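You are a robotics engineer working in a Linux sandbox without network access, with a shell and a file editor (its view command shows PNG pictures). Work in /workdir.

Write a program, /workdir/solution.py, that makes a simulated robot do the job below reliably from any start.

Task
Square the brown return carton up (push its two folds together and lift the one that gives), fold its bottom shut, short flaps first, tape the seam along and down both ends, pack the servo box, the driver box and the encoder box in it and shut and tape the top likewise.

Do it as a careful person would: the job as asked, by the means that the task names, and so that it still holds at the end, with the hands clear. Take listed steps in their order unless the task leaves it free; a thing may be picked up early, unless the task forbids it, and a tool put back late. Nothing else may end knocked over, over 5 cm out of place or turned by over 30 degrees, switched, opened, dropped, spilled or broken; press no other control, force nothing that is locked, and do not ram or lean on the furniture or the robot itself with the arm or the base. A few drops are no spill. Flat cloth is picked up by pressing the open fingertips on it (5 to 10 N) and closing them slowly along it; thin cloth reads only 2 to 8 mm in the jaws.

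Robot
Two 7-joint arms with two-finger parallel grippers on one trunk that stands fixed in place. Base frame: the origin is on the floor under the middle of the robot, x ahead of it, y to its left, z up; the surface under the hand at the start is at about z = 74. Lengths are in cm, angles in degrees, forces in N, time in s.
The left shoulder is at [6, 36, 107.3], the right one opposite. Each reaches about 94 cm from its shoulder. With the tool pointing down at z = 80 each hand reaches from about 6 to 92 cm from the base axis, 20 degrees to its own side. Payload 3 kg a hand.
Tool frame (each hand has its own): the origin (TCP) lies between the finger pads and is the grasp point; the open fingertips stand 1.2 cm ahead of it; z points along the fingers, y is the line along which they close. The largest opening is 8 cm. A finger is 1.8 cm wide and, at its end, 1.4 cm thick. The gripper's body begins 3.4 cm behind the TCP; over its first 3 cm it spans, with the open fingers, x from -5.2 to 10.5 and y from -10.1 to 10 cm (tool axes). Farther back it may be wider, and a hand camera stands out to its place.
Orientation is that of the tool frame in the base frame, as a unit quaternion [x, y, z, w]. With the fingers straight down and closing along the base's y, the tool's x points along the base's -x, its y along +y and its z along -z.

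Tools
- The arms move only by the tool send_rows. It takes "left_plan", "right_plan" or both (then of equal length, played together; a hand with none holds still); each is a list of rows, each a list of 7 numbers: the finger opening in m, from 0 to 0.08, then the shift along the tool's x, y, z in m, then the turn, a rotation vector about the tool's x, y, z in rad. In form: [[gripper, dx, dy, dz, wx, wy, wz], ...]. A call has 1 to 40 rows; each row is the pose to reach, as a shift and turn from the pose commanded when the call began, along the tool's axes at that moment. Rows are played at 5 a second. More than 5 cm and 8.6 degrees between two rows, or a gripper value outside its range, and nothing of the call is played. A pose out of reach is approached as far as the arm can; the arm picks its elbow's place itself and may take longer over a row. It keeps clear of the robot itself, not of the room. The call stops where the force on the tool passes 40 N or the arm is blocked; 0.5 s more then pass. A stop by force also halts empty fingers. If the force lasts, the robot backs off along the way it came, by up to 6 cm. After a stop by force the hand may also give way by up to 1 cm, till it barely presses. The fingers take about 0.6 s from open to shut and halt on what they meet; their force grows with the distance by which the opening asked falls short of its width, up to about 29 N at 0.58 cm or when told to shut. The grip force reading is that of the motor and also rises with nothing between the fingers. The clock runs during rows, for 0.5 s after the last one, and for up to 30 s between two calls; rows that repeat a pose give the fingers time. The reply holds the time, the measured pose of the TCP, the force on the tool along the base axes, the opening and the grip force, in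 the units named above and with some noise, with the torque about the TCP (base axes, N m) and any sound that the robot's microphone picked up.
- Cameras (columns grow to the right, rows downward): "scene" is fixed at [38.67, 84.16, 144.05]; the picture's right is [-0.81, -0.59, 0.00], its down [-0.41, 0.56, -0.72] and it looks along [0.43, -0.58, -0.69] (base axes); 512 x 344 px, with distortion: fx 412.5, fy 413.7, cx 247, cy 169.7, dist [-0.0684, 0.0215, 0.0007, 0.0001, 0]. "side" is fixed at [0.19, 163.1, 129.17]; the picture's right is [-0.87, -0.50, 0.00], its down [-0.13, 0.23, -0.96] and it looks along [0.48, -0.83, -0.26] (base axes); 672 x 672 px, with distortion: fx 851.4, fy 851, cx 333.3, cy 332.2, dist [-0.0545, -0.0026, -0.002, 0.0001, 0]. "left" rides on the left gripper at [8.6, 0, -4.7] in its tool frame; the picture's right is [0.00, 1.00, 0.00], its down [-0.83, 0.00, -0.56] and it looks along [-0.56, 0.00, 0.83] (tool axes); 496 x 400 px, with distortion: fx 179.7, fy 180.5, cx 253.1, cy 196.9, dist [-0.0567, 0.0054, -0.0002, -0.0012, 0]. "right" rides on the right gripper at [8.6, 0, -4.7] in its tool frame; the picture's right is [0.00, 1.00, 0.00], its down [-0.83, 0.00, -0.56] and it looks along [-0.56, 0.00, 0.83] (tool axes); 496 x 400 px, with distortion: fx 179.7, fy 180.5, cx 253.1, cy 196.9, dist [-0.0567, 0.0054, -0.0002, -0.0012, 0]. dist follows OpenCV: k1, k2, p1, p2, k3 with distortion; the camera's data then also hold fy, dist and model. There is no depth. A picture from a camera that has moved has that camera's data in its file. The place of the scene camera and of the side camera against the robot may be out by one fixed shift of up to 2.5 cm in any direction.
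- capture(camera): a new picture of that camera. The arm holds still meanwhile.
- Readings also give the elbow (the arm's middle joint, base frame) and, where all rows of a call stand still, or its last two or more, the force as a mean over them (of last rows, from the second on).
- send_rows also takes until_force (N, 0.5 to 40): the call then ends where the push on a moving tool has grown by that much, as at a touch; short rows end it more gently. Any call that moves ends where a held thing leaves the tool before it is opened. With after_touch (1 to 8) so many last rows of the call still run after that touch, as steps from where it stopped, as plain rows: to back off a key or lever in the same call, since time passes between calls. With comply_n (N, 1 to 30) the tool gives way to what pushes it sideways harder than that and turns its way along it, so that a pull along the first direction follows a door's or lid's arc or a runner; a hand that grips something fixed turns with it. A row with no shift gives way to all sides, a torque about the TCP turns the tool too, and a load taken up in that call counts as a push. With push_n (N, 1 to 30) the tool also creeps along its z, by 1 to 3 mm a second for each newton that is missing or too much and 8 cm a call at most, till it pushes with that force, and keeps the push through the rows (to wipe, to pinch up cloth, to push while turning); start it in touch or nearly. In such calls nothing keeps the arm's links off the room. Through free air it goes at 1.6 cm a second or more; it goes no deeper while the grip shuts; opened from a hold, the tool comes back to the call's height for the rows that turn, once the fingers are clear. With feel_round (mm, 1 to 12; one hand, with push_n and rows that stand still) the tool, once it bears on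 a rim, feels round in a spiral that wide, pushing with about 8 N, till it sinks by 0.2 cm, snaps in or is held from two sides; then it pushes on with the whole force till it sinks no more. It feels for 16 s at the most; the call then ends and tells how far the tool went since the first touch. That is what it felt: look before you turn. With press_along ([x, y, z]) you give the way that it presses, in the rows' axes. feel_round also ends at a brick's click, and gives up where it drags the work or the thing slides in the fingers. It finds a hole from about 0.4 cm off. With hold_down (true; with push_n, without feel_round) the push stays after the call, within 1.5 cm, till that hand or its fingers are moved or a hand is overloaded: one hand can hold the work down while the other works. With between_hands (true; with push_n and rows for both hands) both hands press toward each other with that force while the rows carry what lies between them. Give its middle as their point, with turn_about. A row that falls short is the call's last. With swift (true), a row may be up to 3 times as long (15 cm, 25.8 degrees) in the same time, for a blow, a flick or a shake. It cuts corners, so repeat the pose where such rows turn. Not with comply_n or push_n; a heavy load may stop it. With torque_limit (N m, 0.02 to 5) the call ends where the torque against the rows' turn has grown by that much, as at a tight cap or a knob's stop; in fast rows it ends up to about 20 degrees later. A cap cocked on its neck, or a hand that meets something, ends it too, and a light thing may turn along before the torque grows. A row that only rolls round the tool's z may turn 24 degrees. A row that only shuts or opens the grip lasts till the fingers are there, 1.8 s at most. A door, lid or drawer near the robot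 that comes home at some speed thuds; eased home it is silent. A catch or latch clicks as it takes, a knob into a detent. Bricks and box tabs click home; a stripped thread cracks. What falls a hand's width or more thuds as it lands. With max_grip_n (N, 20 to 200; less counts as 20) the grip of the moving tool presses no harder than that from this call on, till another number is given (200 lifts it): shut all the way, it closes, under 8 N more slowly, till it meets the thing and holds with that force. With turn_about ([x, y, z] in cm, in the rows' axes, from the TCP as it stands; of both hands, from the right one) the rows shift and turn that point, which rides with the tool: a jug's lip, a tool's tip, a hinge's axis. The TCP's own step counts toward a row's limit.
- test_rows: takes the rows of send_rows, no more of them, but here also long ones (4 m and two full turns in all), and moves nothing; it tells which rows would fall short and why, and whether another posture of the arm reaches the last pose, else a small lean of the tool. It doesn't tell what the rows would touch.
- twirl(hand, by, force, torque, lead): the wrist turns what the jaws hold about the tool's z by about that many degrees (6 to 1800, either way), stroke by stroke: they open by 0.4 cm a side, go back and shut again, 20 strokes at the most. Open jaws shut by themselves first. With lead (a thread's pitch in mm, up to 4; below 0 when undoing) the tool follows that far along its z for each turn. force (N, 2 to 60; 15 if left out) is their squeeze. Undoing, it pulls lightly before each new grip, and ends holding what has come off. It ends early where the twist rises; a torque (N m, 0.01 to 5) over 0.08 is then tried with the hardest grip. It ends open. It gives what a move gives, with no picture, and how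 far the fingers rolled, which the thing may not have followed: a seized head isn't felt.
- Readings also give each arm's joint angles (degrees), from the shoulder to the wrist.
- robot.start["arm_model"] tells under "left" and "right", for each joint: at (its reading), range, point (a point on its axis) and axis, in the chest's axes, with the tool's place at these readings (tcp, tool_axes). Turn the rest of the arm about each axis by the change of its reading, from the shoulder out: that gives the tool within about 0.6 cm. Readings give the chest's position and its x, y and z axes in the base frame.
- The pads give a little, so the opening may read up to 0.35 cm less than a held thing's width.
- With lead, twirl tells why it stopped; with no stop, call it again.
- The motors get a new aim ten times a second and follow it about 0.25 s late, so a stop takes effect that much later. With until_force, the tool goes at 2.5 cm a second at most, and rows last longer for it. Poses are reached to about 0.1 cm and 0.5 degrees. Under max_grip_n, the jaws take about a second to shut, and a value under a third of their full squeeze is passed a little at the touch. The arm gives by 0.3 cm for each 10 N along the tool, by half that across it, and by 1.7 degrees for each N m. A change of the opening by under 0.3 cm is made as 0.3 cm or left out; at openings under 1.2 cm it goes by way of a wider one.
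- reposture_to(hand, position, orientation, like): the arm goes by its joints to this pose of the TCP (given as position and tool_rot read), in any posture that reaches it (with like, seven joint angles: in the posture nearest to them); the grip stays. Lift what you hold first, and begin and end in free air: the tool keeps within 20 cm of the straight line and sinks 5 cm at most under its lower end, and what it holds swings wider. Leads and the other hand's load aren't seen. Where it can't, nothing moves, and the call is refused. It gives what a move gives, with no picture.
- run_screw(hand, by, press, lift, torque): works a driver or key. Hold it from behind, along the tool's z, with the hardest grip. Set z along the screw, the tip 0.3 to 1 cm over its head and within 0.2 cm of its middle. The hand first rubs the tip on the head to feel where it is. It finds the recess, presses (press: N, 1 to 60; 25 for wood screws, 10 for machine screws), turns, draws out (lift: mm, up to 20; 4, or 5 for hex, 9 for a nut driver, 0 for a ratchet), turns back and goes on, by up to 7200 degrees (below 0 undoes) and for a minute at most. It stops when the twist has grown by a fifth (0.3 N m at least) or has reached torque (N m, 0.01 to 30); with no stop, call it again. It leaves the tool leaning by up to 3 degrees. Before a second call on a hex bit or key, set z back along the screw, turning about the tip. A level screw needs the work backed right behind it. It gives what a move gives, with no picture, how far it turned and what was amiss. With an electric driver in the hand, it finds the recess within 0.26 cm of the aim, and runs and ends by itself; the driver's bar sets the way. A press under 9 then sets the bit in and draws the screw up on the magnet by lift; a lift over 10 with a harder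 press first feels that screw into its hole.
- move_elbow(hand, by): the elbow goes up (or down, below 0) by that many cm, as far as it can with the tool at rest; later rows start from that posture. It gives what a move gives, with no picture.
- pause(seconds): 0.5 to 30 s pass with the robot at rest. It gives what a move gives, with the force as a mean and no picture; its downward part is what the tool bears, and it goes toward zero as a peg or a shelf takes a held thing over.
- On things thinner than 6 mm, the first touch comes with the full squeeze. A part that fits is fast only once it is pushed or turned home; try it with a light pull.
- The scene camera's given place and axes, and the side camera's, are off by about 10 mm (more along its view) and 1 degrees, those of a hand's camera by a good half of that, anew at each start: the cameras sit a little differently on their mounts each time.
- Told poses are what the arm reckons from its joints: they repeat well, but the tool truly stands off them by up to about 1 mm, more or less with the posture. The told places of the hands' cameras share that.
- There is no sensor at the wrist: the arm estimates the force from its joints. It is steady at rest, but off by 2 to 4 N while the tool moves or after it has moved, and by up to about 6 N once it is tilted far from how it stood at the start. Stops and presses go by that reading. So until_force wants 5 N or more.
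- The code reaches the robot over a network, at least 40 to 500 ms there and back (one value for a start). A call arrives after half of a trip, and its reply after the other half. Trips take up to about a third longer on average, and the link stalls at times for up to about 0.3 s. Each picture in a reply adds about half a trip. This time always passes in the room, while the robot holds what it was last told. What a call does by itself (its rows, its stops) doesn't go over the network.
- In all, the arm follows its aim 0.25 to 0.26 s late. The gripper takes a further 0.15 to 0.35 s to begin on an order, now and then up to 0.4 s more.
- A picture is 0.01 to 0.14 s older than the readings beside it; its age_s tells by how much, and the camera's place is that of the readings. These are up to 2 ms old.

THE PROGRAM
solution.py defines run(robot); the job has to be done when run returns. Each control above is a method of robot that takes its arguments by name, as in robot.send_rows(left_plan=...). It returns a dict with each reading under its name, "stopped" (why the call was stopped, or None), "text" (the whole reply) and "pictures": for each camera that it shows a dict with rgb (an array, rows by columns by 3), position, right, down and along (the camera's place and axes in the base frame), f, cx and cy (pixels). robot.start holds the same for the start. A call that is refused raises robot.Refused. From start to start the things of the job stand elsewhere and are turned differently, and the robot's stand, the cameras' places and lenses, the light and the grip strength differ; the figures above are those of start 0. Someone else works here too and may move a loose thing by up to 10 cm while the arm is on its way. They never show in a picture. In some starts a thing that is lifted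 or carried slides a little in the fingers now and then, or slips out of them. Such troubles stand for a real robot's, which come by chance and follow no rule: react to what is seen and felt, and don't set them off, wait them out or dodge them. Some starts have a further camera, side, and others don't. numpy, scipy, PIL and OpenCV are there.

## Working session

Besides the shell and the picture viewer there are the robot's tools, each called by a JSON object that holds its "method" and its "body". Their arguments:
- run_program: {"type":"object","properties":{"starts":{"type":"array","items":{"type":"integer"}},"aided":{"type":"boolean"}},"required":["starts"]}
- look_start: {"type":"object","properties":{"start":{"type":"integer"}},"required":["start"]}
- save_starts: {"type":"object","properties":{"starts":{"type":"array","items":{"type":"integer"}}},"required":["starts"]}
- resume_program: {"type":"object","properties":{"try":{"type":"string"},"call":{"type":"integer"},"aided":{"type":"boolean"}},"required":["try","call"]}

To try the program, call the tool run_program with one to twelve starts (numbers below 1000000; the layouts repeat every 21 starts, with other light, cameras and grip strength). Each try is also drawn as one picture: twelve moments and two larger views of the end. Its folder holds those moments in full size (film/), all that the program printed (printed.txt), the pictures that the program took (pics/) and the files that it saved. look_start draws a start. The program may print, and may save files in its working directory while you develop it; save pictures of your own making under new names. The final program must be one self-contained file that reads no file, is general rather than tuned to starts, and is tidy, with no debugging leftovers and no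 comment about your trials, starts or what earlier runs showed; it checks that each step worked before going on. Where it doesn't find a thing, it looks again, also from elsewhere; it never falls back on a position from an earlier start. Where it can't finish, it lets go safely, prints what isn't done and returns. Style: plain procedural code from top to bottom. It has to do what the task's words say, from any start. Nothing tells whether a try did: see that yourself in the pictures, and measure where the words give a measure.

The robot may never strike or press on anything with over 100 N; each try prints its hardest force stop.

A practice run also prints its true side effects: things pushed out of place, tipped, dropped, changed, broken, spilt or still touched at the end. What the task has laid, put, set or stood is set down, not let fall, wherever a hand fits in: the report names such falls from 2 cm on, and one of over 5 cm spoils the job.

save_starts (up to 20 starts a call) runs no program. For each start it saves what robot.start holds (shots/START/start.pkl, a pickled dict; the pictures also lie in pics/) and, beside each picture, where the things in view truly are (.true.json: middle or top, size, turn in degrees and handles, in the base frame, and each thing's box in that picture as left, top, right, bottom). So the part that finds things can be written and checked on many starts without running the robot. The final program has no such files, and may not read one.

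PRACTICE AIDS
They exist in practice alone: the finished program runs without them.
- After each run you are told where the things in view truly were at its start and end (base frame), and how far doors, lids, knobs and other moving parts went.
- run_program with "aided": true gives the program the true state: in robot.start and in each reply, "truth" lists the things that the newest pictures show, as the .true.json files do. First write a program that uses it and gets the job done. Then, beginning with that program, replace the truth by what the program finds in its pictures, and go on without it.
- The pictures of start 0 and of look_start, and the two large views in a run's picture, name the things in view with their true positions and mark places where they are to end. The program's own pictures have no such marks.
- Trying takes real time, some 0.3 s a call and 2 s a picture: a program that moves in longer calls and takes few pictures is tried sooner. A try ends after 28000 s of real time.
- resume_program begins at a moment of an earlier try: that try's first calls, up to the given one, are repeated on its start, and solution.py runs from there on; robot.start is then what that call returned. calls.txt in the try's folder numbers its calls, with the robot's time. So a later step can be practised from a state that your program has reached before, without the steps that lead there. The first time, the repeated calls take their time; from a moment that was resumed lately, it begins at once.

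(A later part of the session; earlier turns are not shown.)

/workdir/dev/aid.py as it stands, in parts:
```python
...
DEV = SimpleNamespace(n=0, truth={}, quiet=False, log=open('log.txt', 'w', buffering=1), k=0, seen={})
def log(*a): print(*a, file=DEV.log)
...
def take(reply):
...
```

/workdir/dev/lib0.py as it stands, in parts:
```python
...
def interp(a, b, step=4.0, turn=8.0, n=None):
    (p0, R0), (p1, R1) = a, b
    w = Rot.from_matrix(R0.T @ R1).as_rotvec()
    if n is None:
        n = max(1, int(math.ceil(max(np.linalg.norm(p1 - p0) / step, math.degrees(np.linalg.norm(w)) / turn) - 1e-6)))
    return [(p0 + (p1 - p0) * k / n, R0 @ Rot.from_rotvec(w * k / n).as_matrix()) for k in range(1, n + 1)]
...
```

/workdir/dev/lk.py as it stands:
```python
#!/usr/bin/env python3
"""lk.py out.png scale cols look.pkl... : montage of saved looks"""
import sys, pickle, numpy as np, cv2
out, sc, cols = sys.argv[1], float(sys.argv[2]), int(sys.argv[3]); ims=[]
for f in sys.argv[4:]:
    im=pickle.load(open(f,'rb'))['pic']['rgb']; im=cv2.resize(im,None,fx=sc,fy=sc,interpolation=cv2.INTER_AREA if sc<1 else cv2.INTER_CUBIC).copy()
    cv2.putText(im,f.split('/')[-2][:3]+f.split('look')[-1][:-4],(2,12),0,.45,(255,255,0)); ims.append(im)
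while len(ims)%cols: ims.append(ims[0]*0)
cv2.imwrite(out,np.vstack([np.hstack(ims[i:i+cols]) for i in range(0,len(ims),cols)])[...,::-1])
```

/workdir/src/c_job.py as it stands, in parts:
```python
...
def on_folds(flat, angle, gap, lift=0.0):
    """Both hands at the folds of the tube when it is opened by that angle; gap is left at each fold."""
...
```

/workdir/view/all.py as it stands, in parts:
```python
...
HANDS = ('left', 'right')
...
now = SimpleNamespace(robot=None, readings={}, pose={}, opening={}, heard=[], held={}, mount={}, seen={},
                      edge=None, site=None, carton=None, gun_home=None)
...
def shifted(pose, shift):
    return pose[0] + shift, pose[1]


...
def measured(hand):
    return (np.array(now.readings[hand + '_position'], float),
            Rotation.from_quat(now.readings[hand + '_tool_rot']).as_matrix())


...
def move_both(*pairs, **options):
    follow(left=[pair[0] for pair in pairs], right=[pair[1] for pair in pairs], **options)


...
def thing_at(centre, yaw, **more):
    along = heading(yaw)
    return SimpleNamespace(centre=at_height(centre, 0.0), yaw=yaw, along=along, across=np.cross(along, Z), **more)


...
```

{"method": "run_program", "body": {"starts": [0,1,3,4,5,20], "aided": true}}

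```text
start 0: the program ran to its end; ended at 700 s after 286 calls; force stops 0; side effects: none; picture: runs/058_start0/film.png
truly, at the start (base frame, cm): brown return carton middle [72.8, 29.0, 74.2], turned -94.0 degrees; servo box middle [73.6, 58.6, 76.1], turned 101.0 degrees; brown return carton inside top [68.8, 29.3, 81.3], turned -94.0 degrees; driver box middle [85.3, 44.8, 75.5], turned 25.0 degrees; encoder box middle [78.9, -17.8, 75.7], turned -143.0 degrees; brown return carton right bottom flap middle [63.8, 12.6, 74.4], turned to -0.0 degrees (shut 90.0, open 0.0); brown return carton back bottom flap middle [63.7, 15.7, 75.1], turned to 0.0 degrees (shut 90.0, open 0.0); brown return carton back wall middle [71.8, 15.1, 75.1], turned to 178.0 degrees (shut 90.0, open 0.0); brown return carton back top flap middle [79.9, 14.5, 75.1], turned to 0.0 degrees (shut 90.0, open 0.0); red tape gun middle [84.8, -1.1, 76.9], turned -6.0 degrees; brown return carton front bottom flap middle [64.7, 29.6, 74.2], turned to 0.0 degrees (shut 90.0, open 0.0); brown return carton left bottom flap middle [65.3, 32.6, 74.8], turned to 0.0 degrees (shut 90.0, open 0.0); brown return carton left wall middle [73.0, 32.0, 74.8], turned to 2.0 degrees (shut 90.0, open 0.0); brown return carton front top flap middle [80.9, 28.5, 74.2], turned to 0.0 degrees (shut 90.0, open 0.0)
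truly, at the end (base frame, cm): brown return carton middle [75.0, 17.2, 78.7], turned -94.0 degrees; servo box middle [73.6, 58.6, 76.1], turned 101.0 degrees; brown return carton inside top [67.8, 17.6, 74.8], turned -94.0 degrees; driver box middle [67.1, 69.9, 75.5], turned 0.0 degrees; encoder box middle [65.5, -18.6, 75.7], turned -180.0 degrees; brown return carton front top flap middle [74.8, 17.2, 86.9], turned to 3.6 degrees (shut 90.0, open 0.0); brown return carton back top flap middle [60.7, 18.0, 86.9], turned to 0.9 degrees (shut 90.0, open 0.0); brown return carton left top flap middle [68.6, 31.3, 83.6], turned to -79.0 degrees (shut 90.0, open 0.0); brown return carton left wall middle [68.5, 27.8, 78.7], turned to 89.6 degrees (shut 90.0, open 0.0); brown return carton right top flap middle [67.0, 4.0, 83.6], turned to -78.2 degrees (shut 90.0, open 0.0); brown return carton left bottom flap middle [68.3, 24.2, 74.6], turned to 89.9 degrees (shut 90.0, open 0.0); brown return carton front bottom flap middle [71.4, 17.4, 74.2], turned to 90.2 degrees (shut 90.0, open 0.0); brown return carton back wall middle [60.7, 18.0, 78.7], turned to 90.4 degrees (shut 90.0, open 0.0); brown return carton right wall middle [67.2, 7.4, 78.7], turned to 89.6 degrees (shut 90.0, open 0.0); brown return carton back bottom flap middle [64.2, 17.8, 74.2], turned to 90.2 degrees (shut 90.0, open 0.0); brown return carton right bottom flap middle [67.4, 11.0, 74.6], turned to 89.9 degrees (shut 90.0, open 0.0)
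truly, parts that move: brown return carton right bottom flap turns from 90 (shut) to 0 (open) degrees: -0 at the start, -0 to 156.9 on the way, 89.9 at the end; brown return carton back bottom flap turns from 90 (shut) to 0 (open) degrees: 0 at the start, 0 to 90.4 on the way, 90.2 at the end; brown return carton back wall turns from 90 (shut) to 0 (open) degrees: 178 at the start, 45 to 178 on the way, 90.4 at the end; brown return carton back top flap turns from 90 (shut) to 0 (open) degrees: 0 at the start, -1.5 to 6.5 on the way, 0.9 at the end; brown return carton front bottom flap turns from 90 (shut) to 0 (open) degrees: 0 at the start, 0 to 90.3 on the way, 90.2 at the end; brown return carton left bottom flap turns from 90 (shut) to 0 (open) degrees: 0 at the start, 0 to 157.6 on the way, 89.9 at the end; brown return carton left wall turns from 90 (shut) to 0 (open) degrees: 2 at the start, 2 to 135 on the way, 89.6 at the end; brown return carton front top flap turns from 90 (shut) to 0 (open) degrees: 0 at the start, -2.6 to 19.8 on the way, 3.6 at the end
TROUBLE 3 43 the fingers came down on the encoder box
TROUBLE 11 256 the right hand fell short of its place
TROUBLE 11 271 the right hand fell short of its place
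TROUBLE 11 286 the right hand fell short of its place

start 1: the program ran to its end; ended at 739 s after 376 calls; force stops 0; side effects: none; picture: runs/058_start1/film.png
truly, at the start (base frame, cm): brown return carton middle [70.4, 29.5, 74.2], turned -63.0 degrees; servo box middle [86.6, 49.8, 76.1], turned -163.0 degrees; brown return carton inside top [66.8, 27.7, 81.3], turned -63.0 degrees; driver box middle [71.5, 61.8, 75.5], turned -99.0 degrees; encoder box middle [79.6, -26.6, 75.7], turned -167.0 degrees; brown return carton back bottom flap middle [69.5, 13.3, 75.1], turned to 0.0 degrees (shut 90.0, open 0.0); brown return carton right bottom flap middle [71.2, 10.8, 74.4], turned to -0.0 degrees (shut 90.0, open 0.0); red tape gun middle [78.5, -5.7, 76.9], turned -2.0 degrees; brown return carton back wall middle [76.7, 17.0, 75.1], turned to 178.0 degrees (shut 90.0, open 0.0); brown return carton right wall middle [78.1, 14.3, 74.4], turned to 2.0 degrees (shut 90.0, open 0.0); brown return carton left bottom flap middle [62.1, 28.6, 74.8], turned to 0.0 degrees (shut 90.0, open 0.0); brown return carton front bottom flap middle [63.1, 25.8, 74.2], turned to 0.0 degrees (shut 90.0, open 0.0); brown return carton right top flap middle [85.0, 17.8, 74.4], turned to -0.0 degrees (shut 90.0, open 0.0); brown return carton back top flap middle [84.0, 20.7, 75.1], turned to 0.0 degrees (shut 90.0, open 0.0); brown return carton left wall middle [69.0, 32.2, 74.8], turned to 2.0 degrees (shut 90.0, open 0.0)
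truly, at the end (base frame, cm): brown return carton middle [61.7, 18.6, 85.6], turned -90.0 degrees; servo box middle [67.1, 73.0, 76.1], turned -180.0 degrees; brown return carton inside top [68.9, 18.7, 89.6], turned -90.0 degrees; driver box middle [71.5, 61.8, 75.5], turned -99.0 degrees; encoder box middle [79.6, -26.6, 75.7], turned -167.0 degrees; brown return carton left bottom flap middle [68.8, 25.1, 89.8], turned to 90.0 degrees (shut 90.0, open 0.0); brown return carton left wall middle [68.9, 28.7, 85.6], turned to 88.8 degrees (shut 90.0, open 0.0); brown return carton front bottom flap middle [65.3, 18.7, 90.2], turned to 90.2 degrees (shut 90.0, open 0.0); red tape gun middle [72.3, -15.4, 76.7], turned 32.0 degrees; brown return carton left top flap middle [68.9, 28.7, 77.9], turned to -0.0 degrees (shut 90.0, open 0.0); brown return carton back bottom flap middle [72.5, 18.4, 90.2], turned to 90.3 degrees (shut 90.0, open 0.0); brown return carton right wall middle [68.9, 8.3, 85.6], turned to 88.8 degrees (shut 90.0, open 0.0); brown return carton right bottom flap middle [69.0, 11.9, 89.8], turned to 90.0 degrees (shut 90.0, open 0.0); brown return carton back wall middle [76.1, 18.4, 85.6], turned to 91.2 degrees (shut 90.0, open 0.0); brown return carton front top flap middle [61.7, 18.6, 77.5], turned to 0.1 degrees (shut 90.0, open 0.0); brown return carton right top flap middle [68.9, 8.3, 77.9], turned to 0.0 degrees (shut 90.0, open 0.0)
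truly, parts that move: brown return carton back bottom flap turns from 90 (shut) to 0 (open) degrees: 0 at the start, 0 to 90.4 on the way, 90.3 at the end; brown return carton right bottom flap turns from 90 (shut) to 0 (open) degrees: -0 at the start, -0 to 159 on the way, 90 at the end; brown return carton back wall turns from 90 (shut) to 0 (open) degrees: 178 at the start, 45 to 178 on the way, 91.2 at the end; brown return carton right wall turns from 90 (shut) to 0 (open) degrees: 2 at the start, 2 to 135 on the way, 88.8 at the end; brown return carton left bottom flap turns from 90 (shut) to 0 (open) degrees: 0 at the start, 0 to 155 on the way, 90 at the end; brown return carton front bottom flap turns from 90 (shut) to 0 (open) degrees: 0 at the start, 0 to 90.3 on the way, 90.2 at the end; brown return carton right top flap turns from 90 (shut) to 0 (open) degrees: -0 at the start, -0 to -0 on the way, 0 at the end; brown return carton back top flap turns from 90 (shut) to 0 (open) degrees: 0 at the start, -1.7 to 7.1 on the way, 0.7 at the end
TROUBLE 8 185 stopped in row 12 (right hand): the held thing left the tool; the commanded pose is now the measured one
TROUBLE 8 283 the tape gun was not found
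TROUBLE 8 376 the tape gun was not found

start 3: the program ran to its end; ended at 651 s after 249 calls; force stops 0; side effects: none; picture: runs/058_start3/film.png
truly, at the start (base frame, cm): brown return carton middle [76.3, 31.4, 74.2], turned -100.0 degrees; servo box middle [84.7, 63.9, 76.1], turned -99.0 degrees; brown return carton inside top [72.4, 32.1, 81.3], turned -100.0 degrees; driver box middle [65.4, 50.8, 75.5], turned 36.0 degrees; encoder box middle [81.5, -23.2, 75.7], turned -162.0 degrees; red tape gun middle [76.4, -4.1, 76.9], turned 18.0 degrees; brown return carton right bottom flap middle [65.9, 15.9, 74.4], turned to -0.0 degrees (shut 90.0, open 0.0); brown return carton back bottom flap middle [66.0, 19.0, 75.1], turned to 0.0 degrees (shut 90.0, open 0.0); brown return carton right wall middle [73.5, 14.6, 74.4], turned to 2.0 degrees (shut 90.0, open 0.0); brown return carton back wall middle [74.0, 17.6, 75.1], turned to 178.0 degrees (shut 90.0, open 0.0); brown return carton back top flap middle [82.0, 16.3, 75.1], turned to 0.0 degrees (shut 90.0, open 0.0)
truly, at the end (base frame, cm): brown return carton middle [70.7, 17.8, 78.7], turned -90.0 degrees; servo box middle [84.7, 63.9, 76.1], turned -99.0 degrees; brown return carton inside top [63.5, 17.8, 74.8], turned -90.0 degrees; driver box middle [62.3, 58.0, 75.5], turned 0.0 degrees; encoder box middle [81.5, -23.2, 75.7], turned -162.0 degrees; brown return carton front top flap middle [70.7, 17.8, 86.9], turned to -1.2 degrees (shut 90.0, open 0.0); brown return carton back top flap middle [56.6, 17.8, 86.9], turned to 4.5 degrees (shut 90.0, open 0.0); brown return carton left top flap middle [63.4, 31.4, 83.9], turned to -73.3 degrees (shut 90.0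, open 0.0); brown return carton left wall middle [63.4, 28.0, 78.7], turned to 90.0 degrees (shut 90.0, open 0.0); brown return carton right top flap middle [63.5, 4.2, 84.0], turned to -73.0 degrees (shut 90.0, open 0.0); brown return carton left bottom flap middle [63.4, 24.4, 74.6], turned to 89.9 degrees (shut 90.0, open 0.0); brown return carton front bottom flap middle [67.1, 17.8, 74.2], turned to 90.1 degrees (shut 90.0, open 0.0); brown return carton back wall middle [56.3, 17.8, 78.7], turned to 90.0 degrees (shut 90.0, open 0.0); brown return carton right wall middle [63.5, 7.6, 78.7], turned to 90.0 degrees (shut 90.0, open 0.0); brown return carton back bottom flap middle [59.9, 17.8, 74.2], turned to 90.2 degrees (shut 90.0, open 0.0); brown return carton right bottom flap middle [63.5, 11.2, 74.6], turned to 89.9 degrees (shut 90.0, open 0.0)
truly, parts that move: brown return carton right bottom flap turns from 90 (shut) to 0 (open) degrees: -0 at the start, -0 to 157.7 on the way, 89.9 at the end; brown return carton back bottom flap turns from 90 (shut) to 0 (open) degrees: 0 at the start, 0 to 90.3 on the way, 90.2 at the end; brown return carton right wall turns from 90 (shut) to 0 (open) degrees: 2 at the start, 2 to 135 on the way, 90 at the end; brown return carton back wall turns from 90 (shut) to 0 (open) degrees: 178 at the start, 45 to 178 on the way, 90 at the end; brown return carton back top flap turns from 90 (shut) to 0 (open) degrees: 0 at the start, -2.1 to 11.3 on the way, 4.5 at the end; brown return carton left bottom flap turns from 90 (shut) to 0 (open) degrees: 0 at the start, 0 to 156 on the way, 89.9 at the end; brown return carton front bottom flap turns from 90 (shut) to 0 (open) degrees: 0 at the start, 0 to 90.2 on the way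, 90.1 at the end; brown return carton left wall turns from 90 (shut) to 0 (open) degrees: 2 at the start, 2 to 135 on the way, 90 at the end
bare
TROUBLE 11 233 the right hand fell short of its place
TROUBLE 11 241 the right hand fell short of its place
TROUBLE 11 249 the right hand fell short of its place

start 4: the program ran to its end; ended at 444 s after 259 calls; force stops 0; side effects: none; picture: runs/058_start4/film.png
truly, at the start (base frame, cm): brown return carton middle [66.5, 30.1, 74.2], turned -84.0 degrees; servo box middle [68.6, 54.4, 76.1], turned 173.0 degrees; brown return carton inside top [62.6, 29.7, 81.3], turned -84.0 degrees; driver box middle [85.1, 47.5, 75.5], turned 121.0 degrees; encoder box middle [73.4, -17.2, 75.7], turned -152.0 degrees; brown return carton right bottom flap middle [60.4, 12.4, 74.4], turned to -0.0 degrees (shut 90.0, open 0.0); brown return carton left bottom flap middle [58.5, 32.3, 74.8], turned to 0.0 degrees (shut 90.0, open 0.0); brown return carton back bottom flap middle [59.8, 15.4, 75.1], turned to 0.0 degrees (shut 90.0, open 0.0); brown return carton front bottom flap middle [58.4, 29.3, 74.2], turned to 0.0 degrees (shut 90.0, open 0.0); brown return carton left wall middle [66.2, 33.1, 74.8], turned to 2.0 degrees (shut 90.0, open 0.0); brown return carton back wall middle [67.9, 16.1, 75.1], turned to 178.0 degrees (shut 90.0, open 0.0); red tape gun middle [75.8, -3.3, 76.9], turned -4.0 degrees; brown return carton left top flap middle [73.9, 33.8, 74.8], turned to 0.0 degrees (shut 90.0, open 0.0); brown return carton back top flap middle [76.0, 16.9, 75.1], turned to 0.0 degrees (shut 90.0, open 0.0); brown return carton front top flap middle [74.6, 30.9, 74.2], turned to 0.0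 degrees (shut 90.0, open 0.0)
truly, at the end (base frame, cm): brown return carton middle [62.7, 27.0, 74.2], turned -89.0 degrees; servo box middle [68.6, 54.4, 76.1], turned 173.0 degrees; brown return carton inside top [58.7, 27.0, 81.4], turned -89.0 degrees; driver box middle [85.1, 47.5, 75.5], turned 121.0 degrees; encoder box middle [60.6, -18.5, 75.7], turned -180.0 degrees; brown return carton left bottom flap middle [54.9, 30.0, 75.3], turned to 0.4 degrees (shut 90.0, open 0.0); brown return carton left wall middle [62.7, 30.1, 75.3], turned to 6.3 degrees (shut 90.0, open 0.0); brown return carton left top flap middle [70.4, 30.1, 75.3], turned to 0.3 degrees (shut 90.0, open 0.0); brown return carton front bottom flap middle [54.6, 26.9, 74.2], turned to -0.0 degrees (shut 90.0, open 0.0); brown return carton front top flap middle [70.8, 27.1, 74.2], turned to 0.1 degrees (shut 90.0, open 0.0); red tape gun middle [80.7, -7.5, 76.9], turned 0.0 degrees; brown return carton right bottom flap middle [55.1, 10.0, 75.0], turned to 0.3 degrees (shut 90.0, open 0.0); brown return carton right wall middle [62.9, 10.0, 74.9], turned to 6.3 degrees (shut 90.0, open 0.0); brown return carton back bottom flap middle [54.7, 13.0, 76.1], turned to 0.0 degrees (shut 90.0, open 0.0); brown return carton back wall middle [62.8, 13.1, 76.1], turned to 173.7 degrees (shut 90.0, open 0.0)
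truly, parts that move: brown return carton right bottom flap turns from 90 (shut) to 0 (open) degrees: -0 at the start, -0 to 0.3 on the way, 0.3 at the end; brown return carton left bottom flap turns from 90 (shut) to 0 (open) degrees: 0 at the start, 0 to 0.4 on the way, 0.4 at the end; brown return carton back bottom flap turns from 90 (shut) to 0 (open) degrees: 0 at the start, 0 to 0 on the way, 0 at the end; brown return carton front bottom flap turns from 90 (shut) to 0 (open) degrees: 0 at the start, 0 to 0.1 on the way, -0 at the end; brown return carton left wall turns from 90 (shut) to 0 (open) degrees: 2 at the start, 2 to 6.3 on the way, 6.3 at the end; brown return carton back wall turns from 90 (shut) to 0 (open) degrees: 178 at the start, 173.7 to 178 on the way, 173.7 at the end; brown return carton left top flap turns from 90 (shut) to 0 (open) degrees: 0 at the start, 0 to 0.3 on the way, 0.3 at the end; brown return carton back top flap turns from 90 (shut) to 0 (open) degrees: 0 at the start, 0 to 0 on the way, 0 at the end
TROUBLE 5 77 the folds did not give
TROUBLE 5 170 the flat carton was not found
TROUBLE 5 259 the flat carton was not found

start 5: the program ran to its end; ended at 364 s after 148 calls; force stops 2, the hardest at 49 N; side effects: pk carton left is still touched; pk carton right is still touched; picture: runs/058_start5/film.png
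truly, at the start (base frame, cm): brown return carton middle [66.5, 33.2, 74.2], turned -82.0 degrees; servo box middle [66.8, 55.7, 76.1], turned 105.0 degrees; brown return carton inside top [62.5, 32.7, 81.3], turned -82.0 degrees; driver box middle [72.5, 69.2, 75.5], turned 136.0 degrees; encoder box middle [76.5, -14.9, 75.7], turned 79.0 degrees; brown return carton left bottom flap middle [58.4, 35.2, 74.8], turned to 0.0 degrees (shut 90.0, open 0.0); brown return carton front bottom flap middle [58.4, 32.1, 74.2], turned to 0.0 degrees (shut 90.0, open 0.0); brown return carton right bottom flap middle [61.1, 15.3, 74.4], turned to -0.0 degrees (shut 90.0, open 0.0); brown return carton left wall middle [66.1, 36.2, 74.8], turned to 2.0 degrees (shut 90.0, open 0.0); brown return carton back bottom flap middle [60.3, 18.3, 75.1], turned to 0.0 degrees (shut 90.0, open 0.0); red tape gun middle [72.0, 3.8, 76.9], turned 1.0 degrees; brown return carton right wall middle [68.7, 16.3, 74.4], turned to 2.0 degrees (shut 90.0, open 0.0); brown return carton back wall middle [68.3, 19.3, 75.1], turned to 178.0 degrees (shut 90.0, open 0.0); brown return carton left top flap middle [73.7, 37.2, 74.8], turned to 0.0 degrees (shut 90.0, open 0.0)
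truly, at the end (base frame, cm): servo box middle [66.8, 55.7, 76.1], turned 105.0 degrees; brown return carton inside top [59.5, 28.7, 85.7], turned -91.0 degrees; driver box middle [72.5, 69.2, 75.5], turned 136.0 degrees; encoder box middle [60.5, -18.0, 75.7], turned 0.0 degrees; brown return carton left wall middle [63.5, 27.5, 78.6], turned to 2.0 degrees (shut 90.0, open 0.0); brown return carton right wall middle [63.2, 10.7, 89.6], turned to 2.0 degrees (shut 90.0, open 0.0); brown return carton back wall middle [63.2, 13.6, 88.4], turned to 178.0 degrees (shut 90.0, open 0.0); brown return carton left top flap middle [71.2, 27.4, 78.6], turned to -0.6 degrees (shut 90.0, open 0.0); brown return carton left bottom flap middle [55.7, 27.6, 78.6], turned to 0.2 degrees (shut 90.0, open 0.0); brown return carton right bottom flap middle [55.4, 10.9, 89.6], turned to 1.1 degrees (shut 90.0, open 0.0); brown return carton front top flap middle [71.5, 24.5, 79.8], turned to 0.4 degrees (shut 90.0, open 0.0); brown return carton front bottom flap middle [55.3, 24.8, 79.8], turned to 0.0 degrees (shut 90.0, open 0.0); brown return carton back top flap middle [71.3, 13.4, 88.4], turned to -0.0 degrees (shut 90.0, open 0.0); brown return carton back bottom flap middle [55.1, 13.7, 88.4], turned to -0.8 degrees (shut 90.0, open 0.0); red tape gun middle [80.6, -7.5, 76.9], turned 0.0 degrees; carton leaflet middle [98.4, 35.6, 87.3], turned -75.0 degrees
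truly, parts that move: brown return carton left bottom flap turns from 90 (shut) to 0 (open) degrees: 0 at the start, 0 to 0.2 on the way, 0.2 at the end; brown return carton front bottom flap turns from 90 (shut) to 0 (open) degrees: 0 at the start, 0 to 0.4 on the way, 0 at the end; brown return carton right bottom flap turns from 90 (shut) to 0 (open) degrees: -0 at the start, -0 to 1.2 on the way, 1.1 at the end; brown return carton left wall turns from 90 (shut) to 0 (open) degrees: 2 at the start, 2 to 45.6 on the way, 2 at the end; brown return carton back bottom flap turns from 90 (shut) to 0 (open) degrees: 0 at the start, -0.9 to 0 on the way, -0.8 at the end; brown return carton right wall turns from 90 (shut) to 0 (open) degrees: 2 at the start, 2 to 45.6 on the way, 2 at the end; brown return carton back wall turns from 90 (shut) to 0 (open) degrees: 178 at the start, 134.4 to 178 on the way, 178 at the end; brown return carton left top flap turns from 90 (shut) to 0 (open) degrees: 0 at the start, -0.8 to 0 on the way, -0.6 at the end
TROUBLE 3 29 the jaws missed the encoder box
TROUBLE 5 91 the folds did not give
TROUBLE 5 119 stopped in row 16 (left hand): the force on the tool passed its limit at 49 N (the readings are from after the stop); th
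TROUBLE 5 148 stopped in row 15 (left hand): the force on the tool passed its limit at 48 N (the readings are from after the stop); th

start 20: the program ran to its end; ended at 716 s after 294 calls; force stops 0; side effects: none; picture: runs/058_start20/film.png
truly, at the start (base frame, cm): brown return carton middle [76.1, 34.1, 74.2], turned 141.0 degrees; servo box middle [76.7, 67.6, 76.1], turned 133.0 degrees; brown return carton inside top [78.6, 37.2, 81.3], turned 141.0 degrees; driver box middle [62.9, 64.1, 75.5], turned -41.0 degrees; encoder box middle [61.4, -13.4, 75.7], turned -143.0 degrees; brown return carton right top flap middle [58.0, 38.8, 74.4], turned to -0.0 degrees (shut 90.0, open 0.0); brown return carton right wall middle [62.9, 44.8, 74.4], turned to 2.0 degrees (shut 90.0, open 0.0); brown return carton back top flap middle [60.1, 36.6, 75.1], turned to 0.0 degrees (shut 90.0, open 0.0); brown return carton back wall middle [65.3, 42.9, 75.1], turned to 178.0 degrees (shut 90.0, open 0.0); brown return carton back bottom flap middle [70.4, 49.2, 75.1], turned to 0.0 degrees (shut 90.0, open 0.0); brown return carton front top flap middle [71.0, 27.8, 74.2], turned to 0.0 degrees (shut 90.0, open 0.0); brown return carton left top flap middle [73.6, 26.2, 74.8], turned to 0.0 degrees (shut 90.0, open 0.0); brown return carton left wall middle [78.5, 32.2, 74.8], turned to 2.0 degrees (shut 90.0, open 0.0)
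truly, at the end (base frame, cm): brown return carton middle [70.5, 18.0, 79.0], turned -91.0 degrees; servo box middle [76.7, 67.6, 76.1], turned 133.0 degrees; brown return carton inside top [63.4, 18.1, 74.9], turned -91.0 degrees; driver box middle [62.9, 64.1, 75.5], turned -41.0 degrees; encoder box middle [60.2, -18.5, 75.7], turned -180.0 degrees; brown return carton front top flap middle [70.5, 18.0, 87.1], turned to -1.0 degrees (shut 90.0, open 0.0); brown return carton back top flap middle [56.4, 18.2, 86.9], turned to 5.7 degrees (shut 90.0, open 0.0); brown return carton left top flap middle [63.4, 31.7, 84.1], turned to -72.6 degrees (shut 90.0, open 0.0); brown return carton left wall middle [63.5, 28.3, 78.8], turned to 89.8 degrees (shut 90.0, open 0.0); brown return carton right top flap middle [63.1, 4.5, 84.0], turned to -73.4 degrees (shut 90.0, open 0.0); brown return carton left bottom flap middle [63.5, 24.7, 74.6], turned to 89.6 degrees (shut 90.0, open 0.0); brown return carton front bottom flap middle [67.0, 18.1, 74.3], turned to 89.1 degrees (shut 90.0, open 0.0); brown return carton back wall middle [56.1, 18.2, 78.7], turned to 90.2 degrees (shut 90.0, open 0.0); brown return carton right wall middle [63.2, 7.9, 78.8], turned to 89.8 degrees (shut 90.0, open 0.0); brown return carton back bottom flap middle [59.8, 18.1, 74.2], turned to 89.4 degrees (shut 90.0, open 0.0); brown return carton right bottom flap middle [63.3, 11.5, 74.6], turned to 89.6 degrees (shut 90.0, open 0.0)
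truly, parts that move: brown return carton right top flap turns from 90 (shut) to 0 (open) degrees: -0 at the start, -140.3 to -0 on the way, -73.4 at the end; brown return carton right wall turns from 90 (shut) to 0 (open) degrees: 2 at the start, 2 to 92.6 on the way, 89.8 at the end; brown return carton back top flap turns from 90 (shut) to 0 (open) degrees: 0 at the start, -2 to 14.4 on the way, 5.7 at the end; brown return carton back wall turns from 90 (shut) to 0 (open) degrees: 178 at the start, 45 to 178 on the way, 90.2 at the end; brown return carton back bottom flap turns from 90 (shut) to 0 (open) degrees: 0 at the start, 0 to 89.4 on the way, 89.4 at the end; brown return carton front top flap turns from 90 (shut) to 0 (open) degrees: 0 at the start, -2.6 to 11.5 on the way, -1 at the end; brown return carton left top flap turns from 90 (shut) to 0 (open) degrees: 0 at the start, -138.3 to 0 on the way, -72.6 at the end; brown return carton left wall turns from 90 (shut) to 0 (open) degrees: 2 at the start, 2 to 135 on the way, 89.8 at the end
TROUBLE 3 29 stopped in row 6 (right hand): the held thing left the tool; the commanded pose is now the measured one
TROUBLE 5 97 the flat carton would not slide to its place
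bare
TROUBLE 11 278 the right hand fell short of its place
TROUBLE 11 286 the right hand fell short of its place
TROUBLE 11 294 the right hand fell short of its place
```

```bash
cd /workdir; dev/sm 058
```

```text
058_start0 11 standing it upright t=566 dri78 enc67 tap83 fla84 ope58 bot52 hal56 top54
  E@3   found encoder box [ 78.52 -17.89] -147 s0.69 err [-0.38 -0.09] -4.2
  T@3 call 43: the fingers came down on the encoder box
  T@11 call 256: the right hand fell short of its place
  T@11 call 271: the right hand fell short of its place
  T@11 call 286: the right hand fell short of its place
058_start1 8 folding its bottom shut t=259 ser86 tap85 fla64 ope58 bot54
  S@8 185 put_down:744 R77 ng left the tool; the commanded pose is now the measured one
  T@8 call 185: stopped in row 12 (right hand): the held thing left the tool; the commanded pose is now the measured o
  T@8 call 283: the tape gun was not found
  T@8 call 376: the tape gun was not found
058_start20 11 standing it upright t=623 enc79 tap91 fla74 ope62 bot55 hal59 top55
  T@3 call 29: stopped in row 6 (right hand): the held thing left the tool; the commanded pose is now the measured on
  T@5 call 97: the flat carton would not slide to its place
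  B@8   bare 2 
  T@11 call 278: the right hand fell short of its place
  T@11 call 286: the right hand fell short of its place
  T@11 call 294: the right hand fell short of its place
058_start3 11 standing it upright t=553 dri88 tap92 fla79 ope63 bot58 hal61 top60
  B@8   bare 2 
  T@11 call 233: the right hand fell short of its place
  T@11 call 241: the right hand fell short of its place
  T@11 call 249: the right hand fell short of its place
058_start4 5 laying the tape gun ready t=107 enc77 tap89 fla72
  T@5 call 77: the folds did not give
  S@5 78 rest:225 L58.0,45 63.5,1.2,76.9 F2,-2,-1 o4.00 | C62.7,27.0,74.2_y-89_t0 thud 
  T@5 call 170: the flat carton was not found
  T@5 call 259: the flat carton was not found
058_start5 5 laying the tape gun ready t=156 enc61 tap93 fla57
  T@3 call 29: the jaws missed the encoder box
  E@3   found encoder box [ 60.38 -18.41] -5 s0.61 err [-0.12 -0.41] -4.9
  E@5   found flat carton [64.09 18.59] -89 s0.79 err [-3.39 -7.68] -6.7
  T@5 call 91: the folds did not give
  S@5 92 rest:225 L58.0,45 45.3,105.9 F0,-2,1 R64.4,1.7,77.0 F1,0,-0 o4.00 | lw=4 thud 
  E@5   found flat carton [63.37 20.26] -85 s0.57 err [-4.11 -6.  ] -3.5
  E@5   found flat carton [63.36 18.08] -89 s0.67 err [-4.11 -8.19] -7.5
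  T@5 call 119: stopped in row 16 (left hand): the force on the tool passed its limit at 49 N (the readings are from a
  E@5   found flat carton [65.28 19.97] -87 s0.74 err [-2.19 -6.3 ] -5.2
  E@5   found flat carton [63.26 18.01] -90 s0.81 err [-4.21 -8.26] -8.4
```

```bash
cd /workdir && echo S0; sed -n '/#### 3 /,/#### 4/p' runs/058_start0/log.txt | cut -c1-150 | head -12; grep -B5 -m1 "fell short" runs/058_start3/log.txt | cut -c1-330; echo S1;  grep -B3 -A2 -m1 "TROUBLE" runs/058_start1/log.txt | cut -c1-250; echo S4; sed -n '/#### 5 /,/TROUBLE/p' runs/058_start4/log.txt | cut -c1-170 | tail -19; echo S5;  grep -B6 -m1 "TROUBLE" runs/058_start5/log.txt | cut -c1-150; sed -n '/#### 5 /,/TROUBLE/p' runs/058_start5/log.txt | cut -c1-170 | tail -18; echo S20; grep -B5 -A2 -m1 "TROUBLE" runs/058_start20/log.txt | cut -c1-170; grep -E "found flat" runs/058_start20/log.txt; grep -A4 "bare" runs/058_start{3,20}/log.txt -h
```

```text
S0
#### 3 moving the driver box aside t=73
38 look_down:601 R78.4,-18.2,89.2 F-0,-0,1 |   
40 look_down:601 R78.2,-18.1,89.4 F0,-0,1 |   
   found encoder box [ 78.52 -17.89] -147 s0.69 err [-0.38 -0.09] -4.2
42 pick_up:728 R78.5,-17.9,81.7 F-2,-1,-1 o7.19 | [encod_75.5,-13.0,75.7_y-143_t0]  
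43 pick_up:729 R78.5,-17.9,78.6 F-0,-2,2 o7.19 | [encod_74.6,-11.6,75.7_y-142_t0]  stopped in row 9 (right hand): the force on the tool changed by as 
TROUBLE the fingers came down on the encoder box
44 rest:225 |   
45 rest:225 R56.0,-17.9,106.0 F0,-1,1 |   
46 look_down:601 R78.4,-18.3,89.5 F0,-2,1 |   
48 look_down:601 R78.1,-18.0,89.3 F-0,-1,0 |   
50 look_down:601 R73.9,-12.1,89.4 F-1,0,1 |   
   carton top [63.68 17.69] 90 sh0 s0.67 [-72 -72   1   1] err [ 0.16 -0.11] 0.2 true [-73, -73, -1, 4]
231 rest_both:231 L58.0,46.0,106.0 F-0,0,-0 R56.0,-18.0,106.0 F-2,1,2 |   
232 spread_long_flaps:1147 L68.3,22.1,90.1 F-1,1,-1 | rb=90  
233 spread_long_flaps:1147 R59.0,12.2,94.7 F-1,0,-0 |   
   >> right hand out of reach, approached as far as the arm can: row 10 (row 10: the arm would meet the other arm; short by 0.9 cm and 1.0 degrees)
TROUBLE the right hand fell short of its place
S1
183 rest:225 L58.1,45.9,106.0 F0,-1,1 q-32,-2,22 | sw17.8,0.3  
184 raise_elbow:216 L58.0,46.0,106.0 F0,-1,0 R66.0,-24.0,104.1 F-1,1,-4 o2.21 q-41,10,54 | sw17.8,0.4  
185 put_down:744 R77.5,-12.5,84.9 F-1,-1,1 o0.00 q-7,51,32 | sw12.6,-7.0 thud stopped in row 12 (right hand): the held thing left the tool; the commanded pose is now the measured one
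TROUBLE stopped in row 12 (right hand): the held thing left the tool; the commanded pose is now the measured one
186 rest:225 | sw11.9,-7.2  
187 rest:225 R56.0,-17.9,106.0 F0,0,1 q-37,-4,56 | [red t_77.2,-18.6,76.7_y41_t176]  
S4
59 drag_flat:898 L67.3,22.8,77.9 F1,-1,-0 |   
60 drag_flat:899 L67.3,22.8,76.5 F1,-1,2 | C66.6,30.1,74.2_y-85_t0  stopped in row 1 (left hand): the force on the tool changed by as much as was asked; the commanded pos
61 drag_flat:903 L63.4,18.1,76.5 F4,1,6 | C63.4,25.3,74.2_y-89_t0  
62 drag_flat:905 L63.2,18.0,88.0 F-0,-2,-0 | C63.3,25.3,74.2_y-89_t0  
63 look_down:601 L61.7,21.1,96.3 F0,-0,3 |   
65 look_down:601 L60.0,19.0,96.3 F0,-1,0 |   
   found flat carton [63.53 18.08] -90 s0.72 err [ 0.11 -0.22] -1.1
67 rest_both:231 L58.0,46.0,105.9 F0,-2,-1 |   
68 square_up:954 L63.6,37.7,80.4 F-0,-1,0 o4.00 R63.5,-1.5,80.8 F4,-1,-2 o4.00 |   
69 feel_table:930 L63.7,37.6,75.8 F0,-0,0 o4.00 |   
70 feel_table:931 L63.6,37.7,75.3 F0,0,1 o4.00 |   stopped in row 10 (left hand): the force on the tool changed by as much as was asked; the commanded pose now lies on th
71 feel_table:933 L63.5,37.6,75.6 F1,-0,-1 o4.00 |   
72 feel_table:930 R63.5,-1.6,76.0 F2,-1,0 o4.00 |   
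73 feel_table:931 R63.4,-1.6,75.4 F3,-2,0 o3.99 |   stopped in row 13 (right hand): the force on the tool changed by as much as was asked; the commanded pose now lies on 
74 feel_table:933 R63.5,-1.5,75.6 F2,-1,-1 o4.00 |   
75 square_up:956 L63.6,37.2,75.5 F1,0,0 o4.00 R63.5,-1.1,75.7 F2,-2,-1 o4.00 |   
76 square_up:958 L63.5,36.0,75.6 F1,15,0 o4.00 R63.7,0.0,76.7 F1,-17,-1 o4.01 | C63.2,25.1,74.2_y-90_t0 lw=6  
77 square_up:959 L63.6,36.0,75.6 F1,22,2 o4.00 R63.8,0.1,76.8 F1,-26,-0 o4.00 |   
TROUBLE the folds did not give
S5
24 look_down:601 R76.2,-15.1,89.3 F0,-0,-0 |   
   found encoder box [ 76.5  -15.03] 79 s0.85 err [-0.   -0.13] -0.0
26 pick_up:728 R76.5,-15.0,81.8 F1,1,-1 o7.21 | [encod_81.3,-15.2,75.7_y79_t0]  
27 pick_up:729 R76.5,-15.0,76.6 F1,-0,-1 o7.21 | [encod_85.4,-15.6,75.7_y79_t0]  
28 pick_up:731 R76.5,-15.0,76.6 F1,-0,-1 o0.04 | sw0.1,-6.2  
29 pick_up:732 R76.5,-15.0,76.6 F1,-0,-1 o7.23 |   
TROUBLE the jaws missed the encoder box
74 drag_flat:899 L67.3,26.0,76.4 F-1,-0,1 |   stopped in row 1 (left hand): the force on the tool changed by as much as was asked; the commanded pose now lies on the row'
75 drag_flat:903 L63.5,18.1,76.4 F0,1,9 |   
76 drag_flat:905 L63.3,18.0,87.9 F-1,-1,0 |   
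77 look_down:601 L61.9,21.1,96.3 F-0,-1,1 |   
79 look_down:601 L60.0,19.0,96.2 F-1,-1,1 |   
   found flat carton [64.09 18.59] -89 s0.79 err [-3.39 -7.68] -6.7
81 rest_both:231 L58.1,46.0,106.0 F-1,-2,-0 |   
82 square_up:954 L63.7,38.0,80.4 F-0,-0,0 o4.00 R64.6,-1.1,80.6 F1,-2,-0 o4.00 |   
83 feel_table:930 L63.5,38.1,75.7 F-1,-2,1 o4.00 |   
84 feel_table:931 L63.6,38.1,75.3 F-0,-2,2 o4.00 |   stopped in row 11 (left hand): the force on the tool changed by as much as was asked; the commanded pose now lies on 
85 feel_table:933 L63.6,38.0,75.6 F-0,-1,2 o4.00 |   
86 feel_table:930 R64.6,-1.1,75.8 F2,0,0 o4.00 |   
87 feel_table:931 R64.6,-1.1,75.4 F1,-1,-1 o4.00 |   stopped in row 11 (right hand): the force on the tool changed by as much as was asked; the commanded pose now lies on
88 feel_table:933 R64.6,-1.0,75.7 F0,-0,-2 o4.00 |   
89 square_up:956 L63.6,37.6,75.4 F-1,-0,1 o4.00 R64.5,-0.6,75.8 F-1,1,-2 o4.00 |   
90 square_up:958 L63.6,36.5,75.5 F-1,15,0 o4.01 R64.7,0.6,76.9 F2,-15,-0 o4.00 | lw=6  
91 square_up:959 L63.7,36.5,75.5 F-1,22,0 o4.01 R64.8,0.6,77.0 F3,-22,-0 o4.00 |   
TROUBLE the folds did not give
S20
   found encoder box [ 61.76 -13.4 ] -143 s0.85 err [ 0.36 -0.  ] 0.5
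26 pick_up:728 R61.7,-13.4,81.7 F-0,1,-0 o7.20 |   
27 pick_up:729 R61.7,-13.4,76.8 F0,1,1 o7.20 |   
28 pick_up:731 R61.7,-13.4,76.7 F-0,0,0 o4.92 | [encod_61.5,-13.5,75.7_y-143_t0]  
29 put_down:744 R61.3,-14.9,81.9 F-1,0,0 o3.62 | [encod_61.5,-13.8,75.7_y-145_t0]  stopped in row 6 (right hand): the held thing left the tool; the commanded pose is now 
TROUBLE stopped in row 6 (right hand): the held thing left the tool; the commanded pose is now the measured one
30 rest:225 R61.4,-14.9,81.9 F-0,-0,-0 o0.08 | sw0.1,17.8  
31 rest:225 R56.0,-18.0,106.0 F-0,-1,-1 |   
   found flat carton [70.67 38.79] 141 s0.74 err [0.01 0.28] 0.4
   found flat carton [62.73 17.84] -131 s0.75 err [0.02 0.03] 0.1
   found flat carton [63.29 17.5 ] -108 s0.78 err [0.05 0.06] -0.3
   found flat carton [63.29 17.4 ] -99 s0.77 err [ 0.11 -0.21] 0.6
   found flat carton [63.38 18.19] -95 s0.77 err [0.09 0.07] 0.5
   found flat carton [63.48 17.95] -91 s0.76 err [0.13 0.05] 0.5
   bare 2 
 [[0.35 0.38 0.38 0.37 0.38 0.39 0.39 0.41 0.41 0.41 0.42 0.43 0.3  0.31]
 [0.78 0.77 0.8  0.77 0.75 0.83 0.85 0.82 0.83 0.86 0.64 0.61 0.67 0.7 ]
 [0.79 0.8  0.76 0.78 0.76 0.85 0.81 0.83 0.81 0.86 0.57 0.54 0.66 0.66]
 [0.36 0.35 0.35 0.34 0.35 0.38 0.35 0.37 0.37 0.35 0.42 0.45 0.25 0.28]]
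--
   bare 2 
 [[0.28 0.29 0.3  0.29 0.28 0.29 0.29 0.29 0.28 0.29 0.29 0.32 0.22 0.23]
 [0.8  0.79 0.77 0.79 0.8  0.88 0.86 0.83 0.82 0.8  0.31 0.31 0.64 0.63]
 [0.75 0.77 0.77 0.76 0.77 0.83 0.8  0.87 0.8  0.8  0.29 0.32 0.59 0.59]
 [0.27 0.26 0.24 0.27 0.23 0.25 0.27 0.25 0.27 0.27 0.3  0.33 0.22 0.24]]
```

```bash
cd /workdir && for r in 056_start0 056_start2 058_start0 058_start1 058_start3 058_start20; do echo $r; grep -E "^[0-9]+ (square_up|sweep)" runs/$r/log.txt | sed -n '3,5p' | cut -c1-130; done; sed -n '/TROUBLE the folds/,$p' runs/058_start5/log.txt | grep -E "^[0-9]+ (square_up|sweep|drag)" | sed -n '1,12p' | cut -c1-150
```

```text
056_start0
92 square_up:942 L68.1,36.0,75.5 F-0,14,0 o4.00 R69.4,0.1,76.7 F-0,-15,0 o4.00 | C68.0,25.0,74.2_y-88_t0 lw=6  
93 square_up:943 L68.2,36.0,75.5 F-1,20,2 o4.00 R69.5,0.1,76.8 F0,-21,1 o4.00 |   
94 sweep:929 L68.2,33.1,75.5 F-1,14,2 o4.00 q-29,48,29 R69.5,-0.0,84.3 F-1,-12,4 o4.00 | C68.2,21.8,74.3_y-88_t1 lw=42  
056_start2
84 square_up:942 L63.4,35.9,75.4 F2,14,-1 o4.00 R63.9,-0.2,76.8 F0,-14,0 o4.00 | C63.4,24.9,74.2_y-90_t0 lw=6  
85 square_up:943 L63.4,35.8,75.5 F1,22,-0 o4.00 R63.9,-0.2,76.8 F0,-22,1 o4.00 | C63.4,24.9,74.2_y-89_t0  
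86 sweep:929 L63.5,32.9,75.5 F1,12,-1 o3.98 R63.9,-0.3,84.3 F-0,-10,5 o4.00 | C63.5,21.6,74.4_y-90_t1 lw=42  
058_start0
104 square_up:958 L68.3,36.1,75.5 F2,15,-1 o4.00 R68.3,0.1,76.7 F-1,-16,-0 o4.00 | C68.0,25.1,74.2_y-90_t0 lw=6  
105 square_up:959 L68.4,36.1,75.5 F1,21,-0 o4.00 R68.5,0.2,76.9 F0,-22,1 o4.00 | C68.1,25.1,74.2_y-90_t0  
106 sweep:945 L68.4,33.2,75.5 F-1,14,2 o3.98 q-28,48,27 R68.3,0.0,84.2 F-1,-11,5 o4.00 | C68.1,21.9,74.3_y-90_t1 lw=42  
058_start1
84 square_up:958 L68.3,35.9,75.4 F-0,12,-0 o4.01 R69.6,-0.0,76.8 F-0,-12,0 o4.01 | C68.4,25.0,74.2_y-88_t0 lw=6  
85 square_up:959 L68.3,35.9,75.4 F-1,19,0 o4.01 R69.7,-0.0,76.8 F0,-20,1 o4.01 | C68.5,24.9,74.2_y-88_t0  
86 sweep:945 L68.4,33.0,75.4 F2,11,0 o3.98 q-32,49,32 R69.6,-0.2,84.3 F-0,-8,3 o4.01 | C68.6,21.7,74.3_y-88_t1 lw=42  
058_start3
77 square_up:958 L64.1,36.0,75.5 F-1,14,1 o4.00 R63.8,0.2,76.7 F-1,-14,0 o4.00 | C63.7,25.1,74.2_y-91_t0 lw=6  
78 square_up:959 L64.0,36.0,75.6 F0,22,-1 o4.00 R63.9,0.1,76.8 F-2,-22,3 o4.00 | C63.7,25.1,74.2_y-90_t0  
79 sweep:945 L64.0,33.1,75.5 F-0,14,-1 o3.98 R63.8,0.1,84.3 F-0,-9,5 o4.00 | C63.6,21.8,74.3_y-90_t1 lw=42  
058_start20
122 square_up:958 L63.9,35.9,75.4 F2,16,0 o4.00 R63.1,-0.0,76.8 F-1,-14,0 o4.00 | lw=6  
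123 square_up:959 L63.9,35.9,75.5 F2,23,-0 o4.00 R63.3,-0.0,76.8 F-1,-21,1 o3.98 | C63.7,24.9,74.2_y-91_t0  
124 sweep:945 L63.8,33.0,75.5 F2,13,-0 o4.00 q-24,41,23 R63.2,-0.1,84.3 F0,-8,6 o4.00 | C63.5,21.7,74.4_y-92_t1 lw=42  
98 drag_flat:898 L63.4,20.3,78.0 F-0,-1,1 |   
99 drag_flat:899 L63.4,20.2,76.4 F-0,0,2 | lw=2  stopped in row 1 (left hand): the force on the tool changed by as much as was asked; the commanded po
100 drag_flat:903 L63.5,18.1,76.4 F-0,2,10 |   
101 drag_flat:905 L63.4,18.0,88.0 F-1,-1,0 | lw=3  
107 square_up:954 L63.3,37.6,80.5 F-0,-1,2 o4.00 R63.7,-1.5,80.9 F1,0,-1 o4.00 |   
114 square_up:956 L63.1,37.2,75.5 F-1,0,0 o4.00 R63.5,-1.1,75.7 F2,-0,-1 o4.00 |   
115 square_up:958 L63.1,36.0,75.5 F-1,14,1 o4.03 R63.7,0.0,76.8 F2,-13,0 o4.03 | lw=8  
116 square_up:959 L63.1,36.0,75.5 F-2,22,1 o4.03 R63.8,0.1,77.0 F2,-22,0 o4.03 | lw=9  
117 sweep:945 L63.2,32.7,75.5 F-2,4,0 o4.01 R63.6,0.1,84.2 F2,-4,0 o4.01 | lw=46  
118 sweep:945 L63.4,28.9,81.8 F-1,17,0 o3.99 q-42,46,38 R64.0,11.3,88.4 F0,-23,13 o4.00 q14,44,26 | lw=22  
119 sweep:945 L63.5,29.2,79.0 F-0,1,7 o4.00 q-29,40,29 R63.5,6.7,88.5 F1,-4,-0 o4.00 q11,39,25 | lw=2  stopped in row 16 (left hand): the force on the
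127 drag_flat:898 L65.3,20.0,78.0 F-0,-2,1 |   
```

```bash
cd /workdir && python3 dev/lk.py view/a.png 1 2 $(ls runs/058_start4/look_*flat* | sed -n '5,6p') $(ls runs/058_start20/look_*bottom* | tail -2) 
```

```text
(no output)
```

View /workdir/view/a.png

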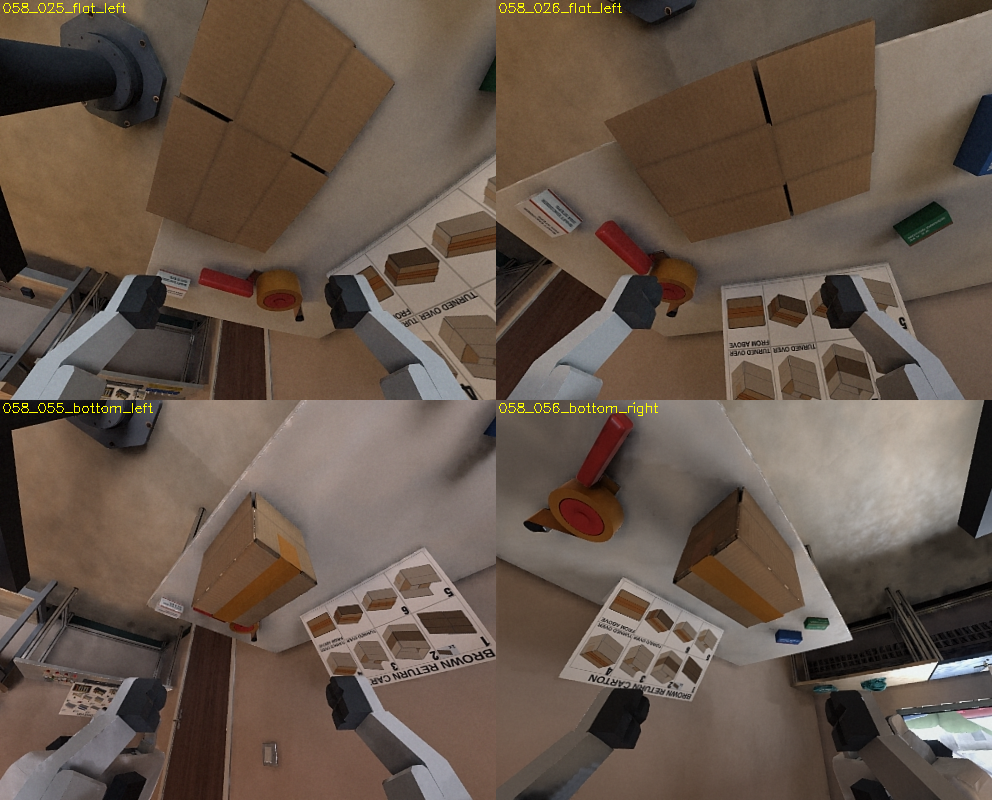

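```bash
cd /workdir && cat > dev/x2.py <<'EOF'
def experiment():
    flat = thing_at([63.36, 18.08], -89); errors = [0.0, 0.0]
    for h in HANDS: now.opening[h] = 4.0
    base = on_folds(flat, 40, -0.6); DEV.n = 117
    errors = [measured(h)[0] - p[0] for h, p in zip(HANDS, base)]; log(errors)
    def hands(angle, gap): return [shifted(p, e * [1, 0, 1]) for p, e in zip(on_folds(flat, angle, gap), errors)]
    for a in (40, 46, 52, 58):
        move_both(hands(a, np.interp(a, [10, 40, 90], [-0.9, -0.6, -0.3])), step=0.7)
        for cam in ('scene', 'right'):
            cv2.imwrite('x_%s_%d.png' % (cam, a), take(now.robot.capture(camera=cam))['pictures'][cam]['rgb'][..., ::-1])
EOF
grep "found flat" runs/058_start5/log.txt; dev/gx 5 058_start5 dev/x2.py
```

```text
   found flat carton [67.27 26.05] -81 s0.74 err [-0.21 -0.22] 1.5
   found flat carton [64.09 18.59] -89 s0.79 err [-3.39 -7.68] -6.7
   found flat carton [63.37 20.26] -85 s0.57 err [-4.11 -6.  ] -3.5
   found flat carton [63.36 18.08] -89 s0.67 err [-4.11 -8.19] -7.5
   found flat carton [65.28 19.97] -87 s0.74 err [-2.19 -6.3 ] -5.2
   found flat carton [63.26 18.01] -90 s0.81 err [-4.21 -8.26] -8.4
resume at call 68
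```

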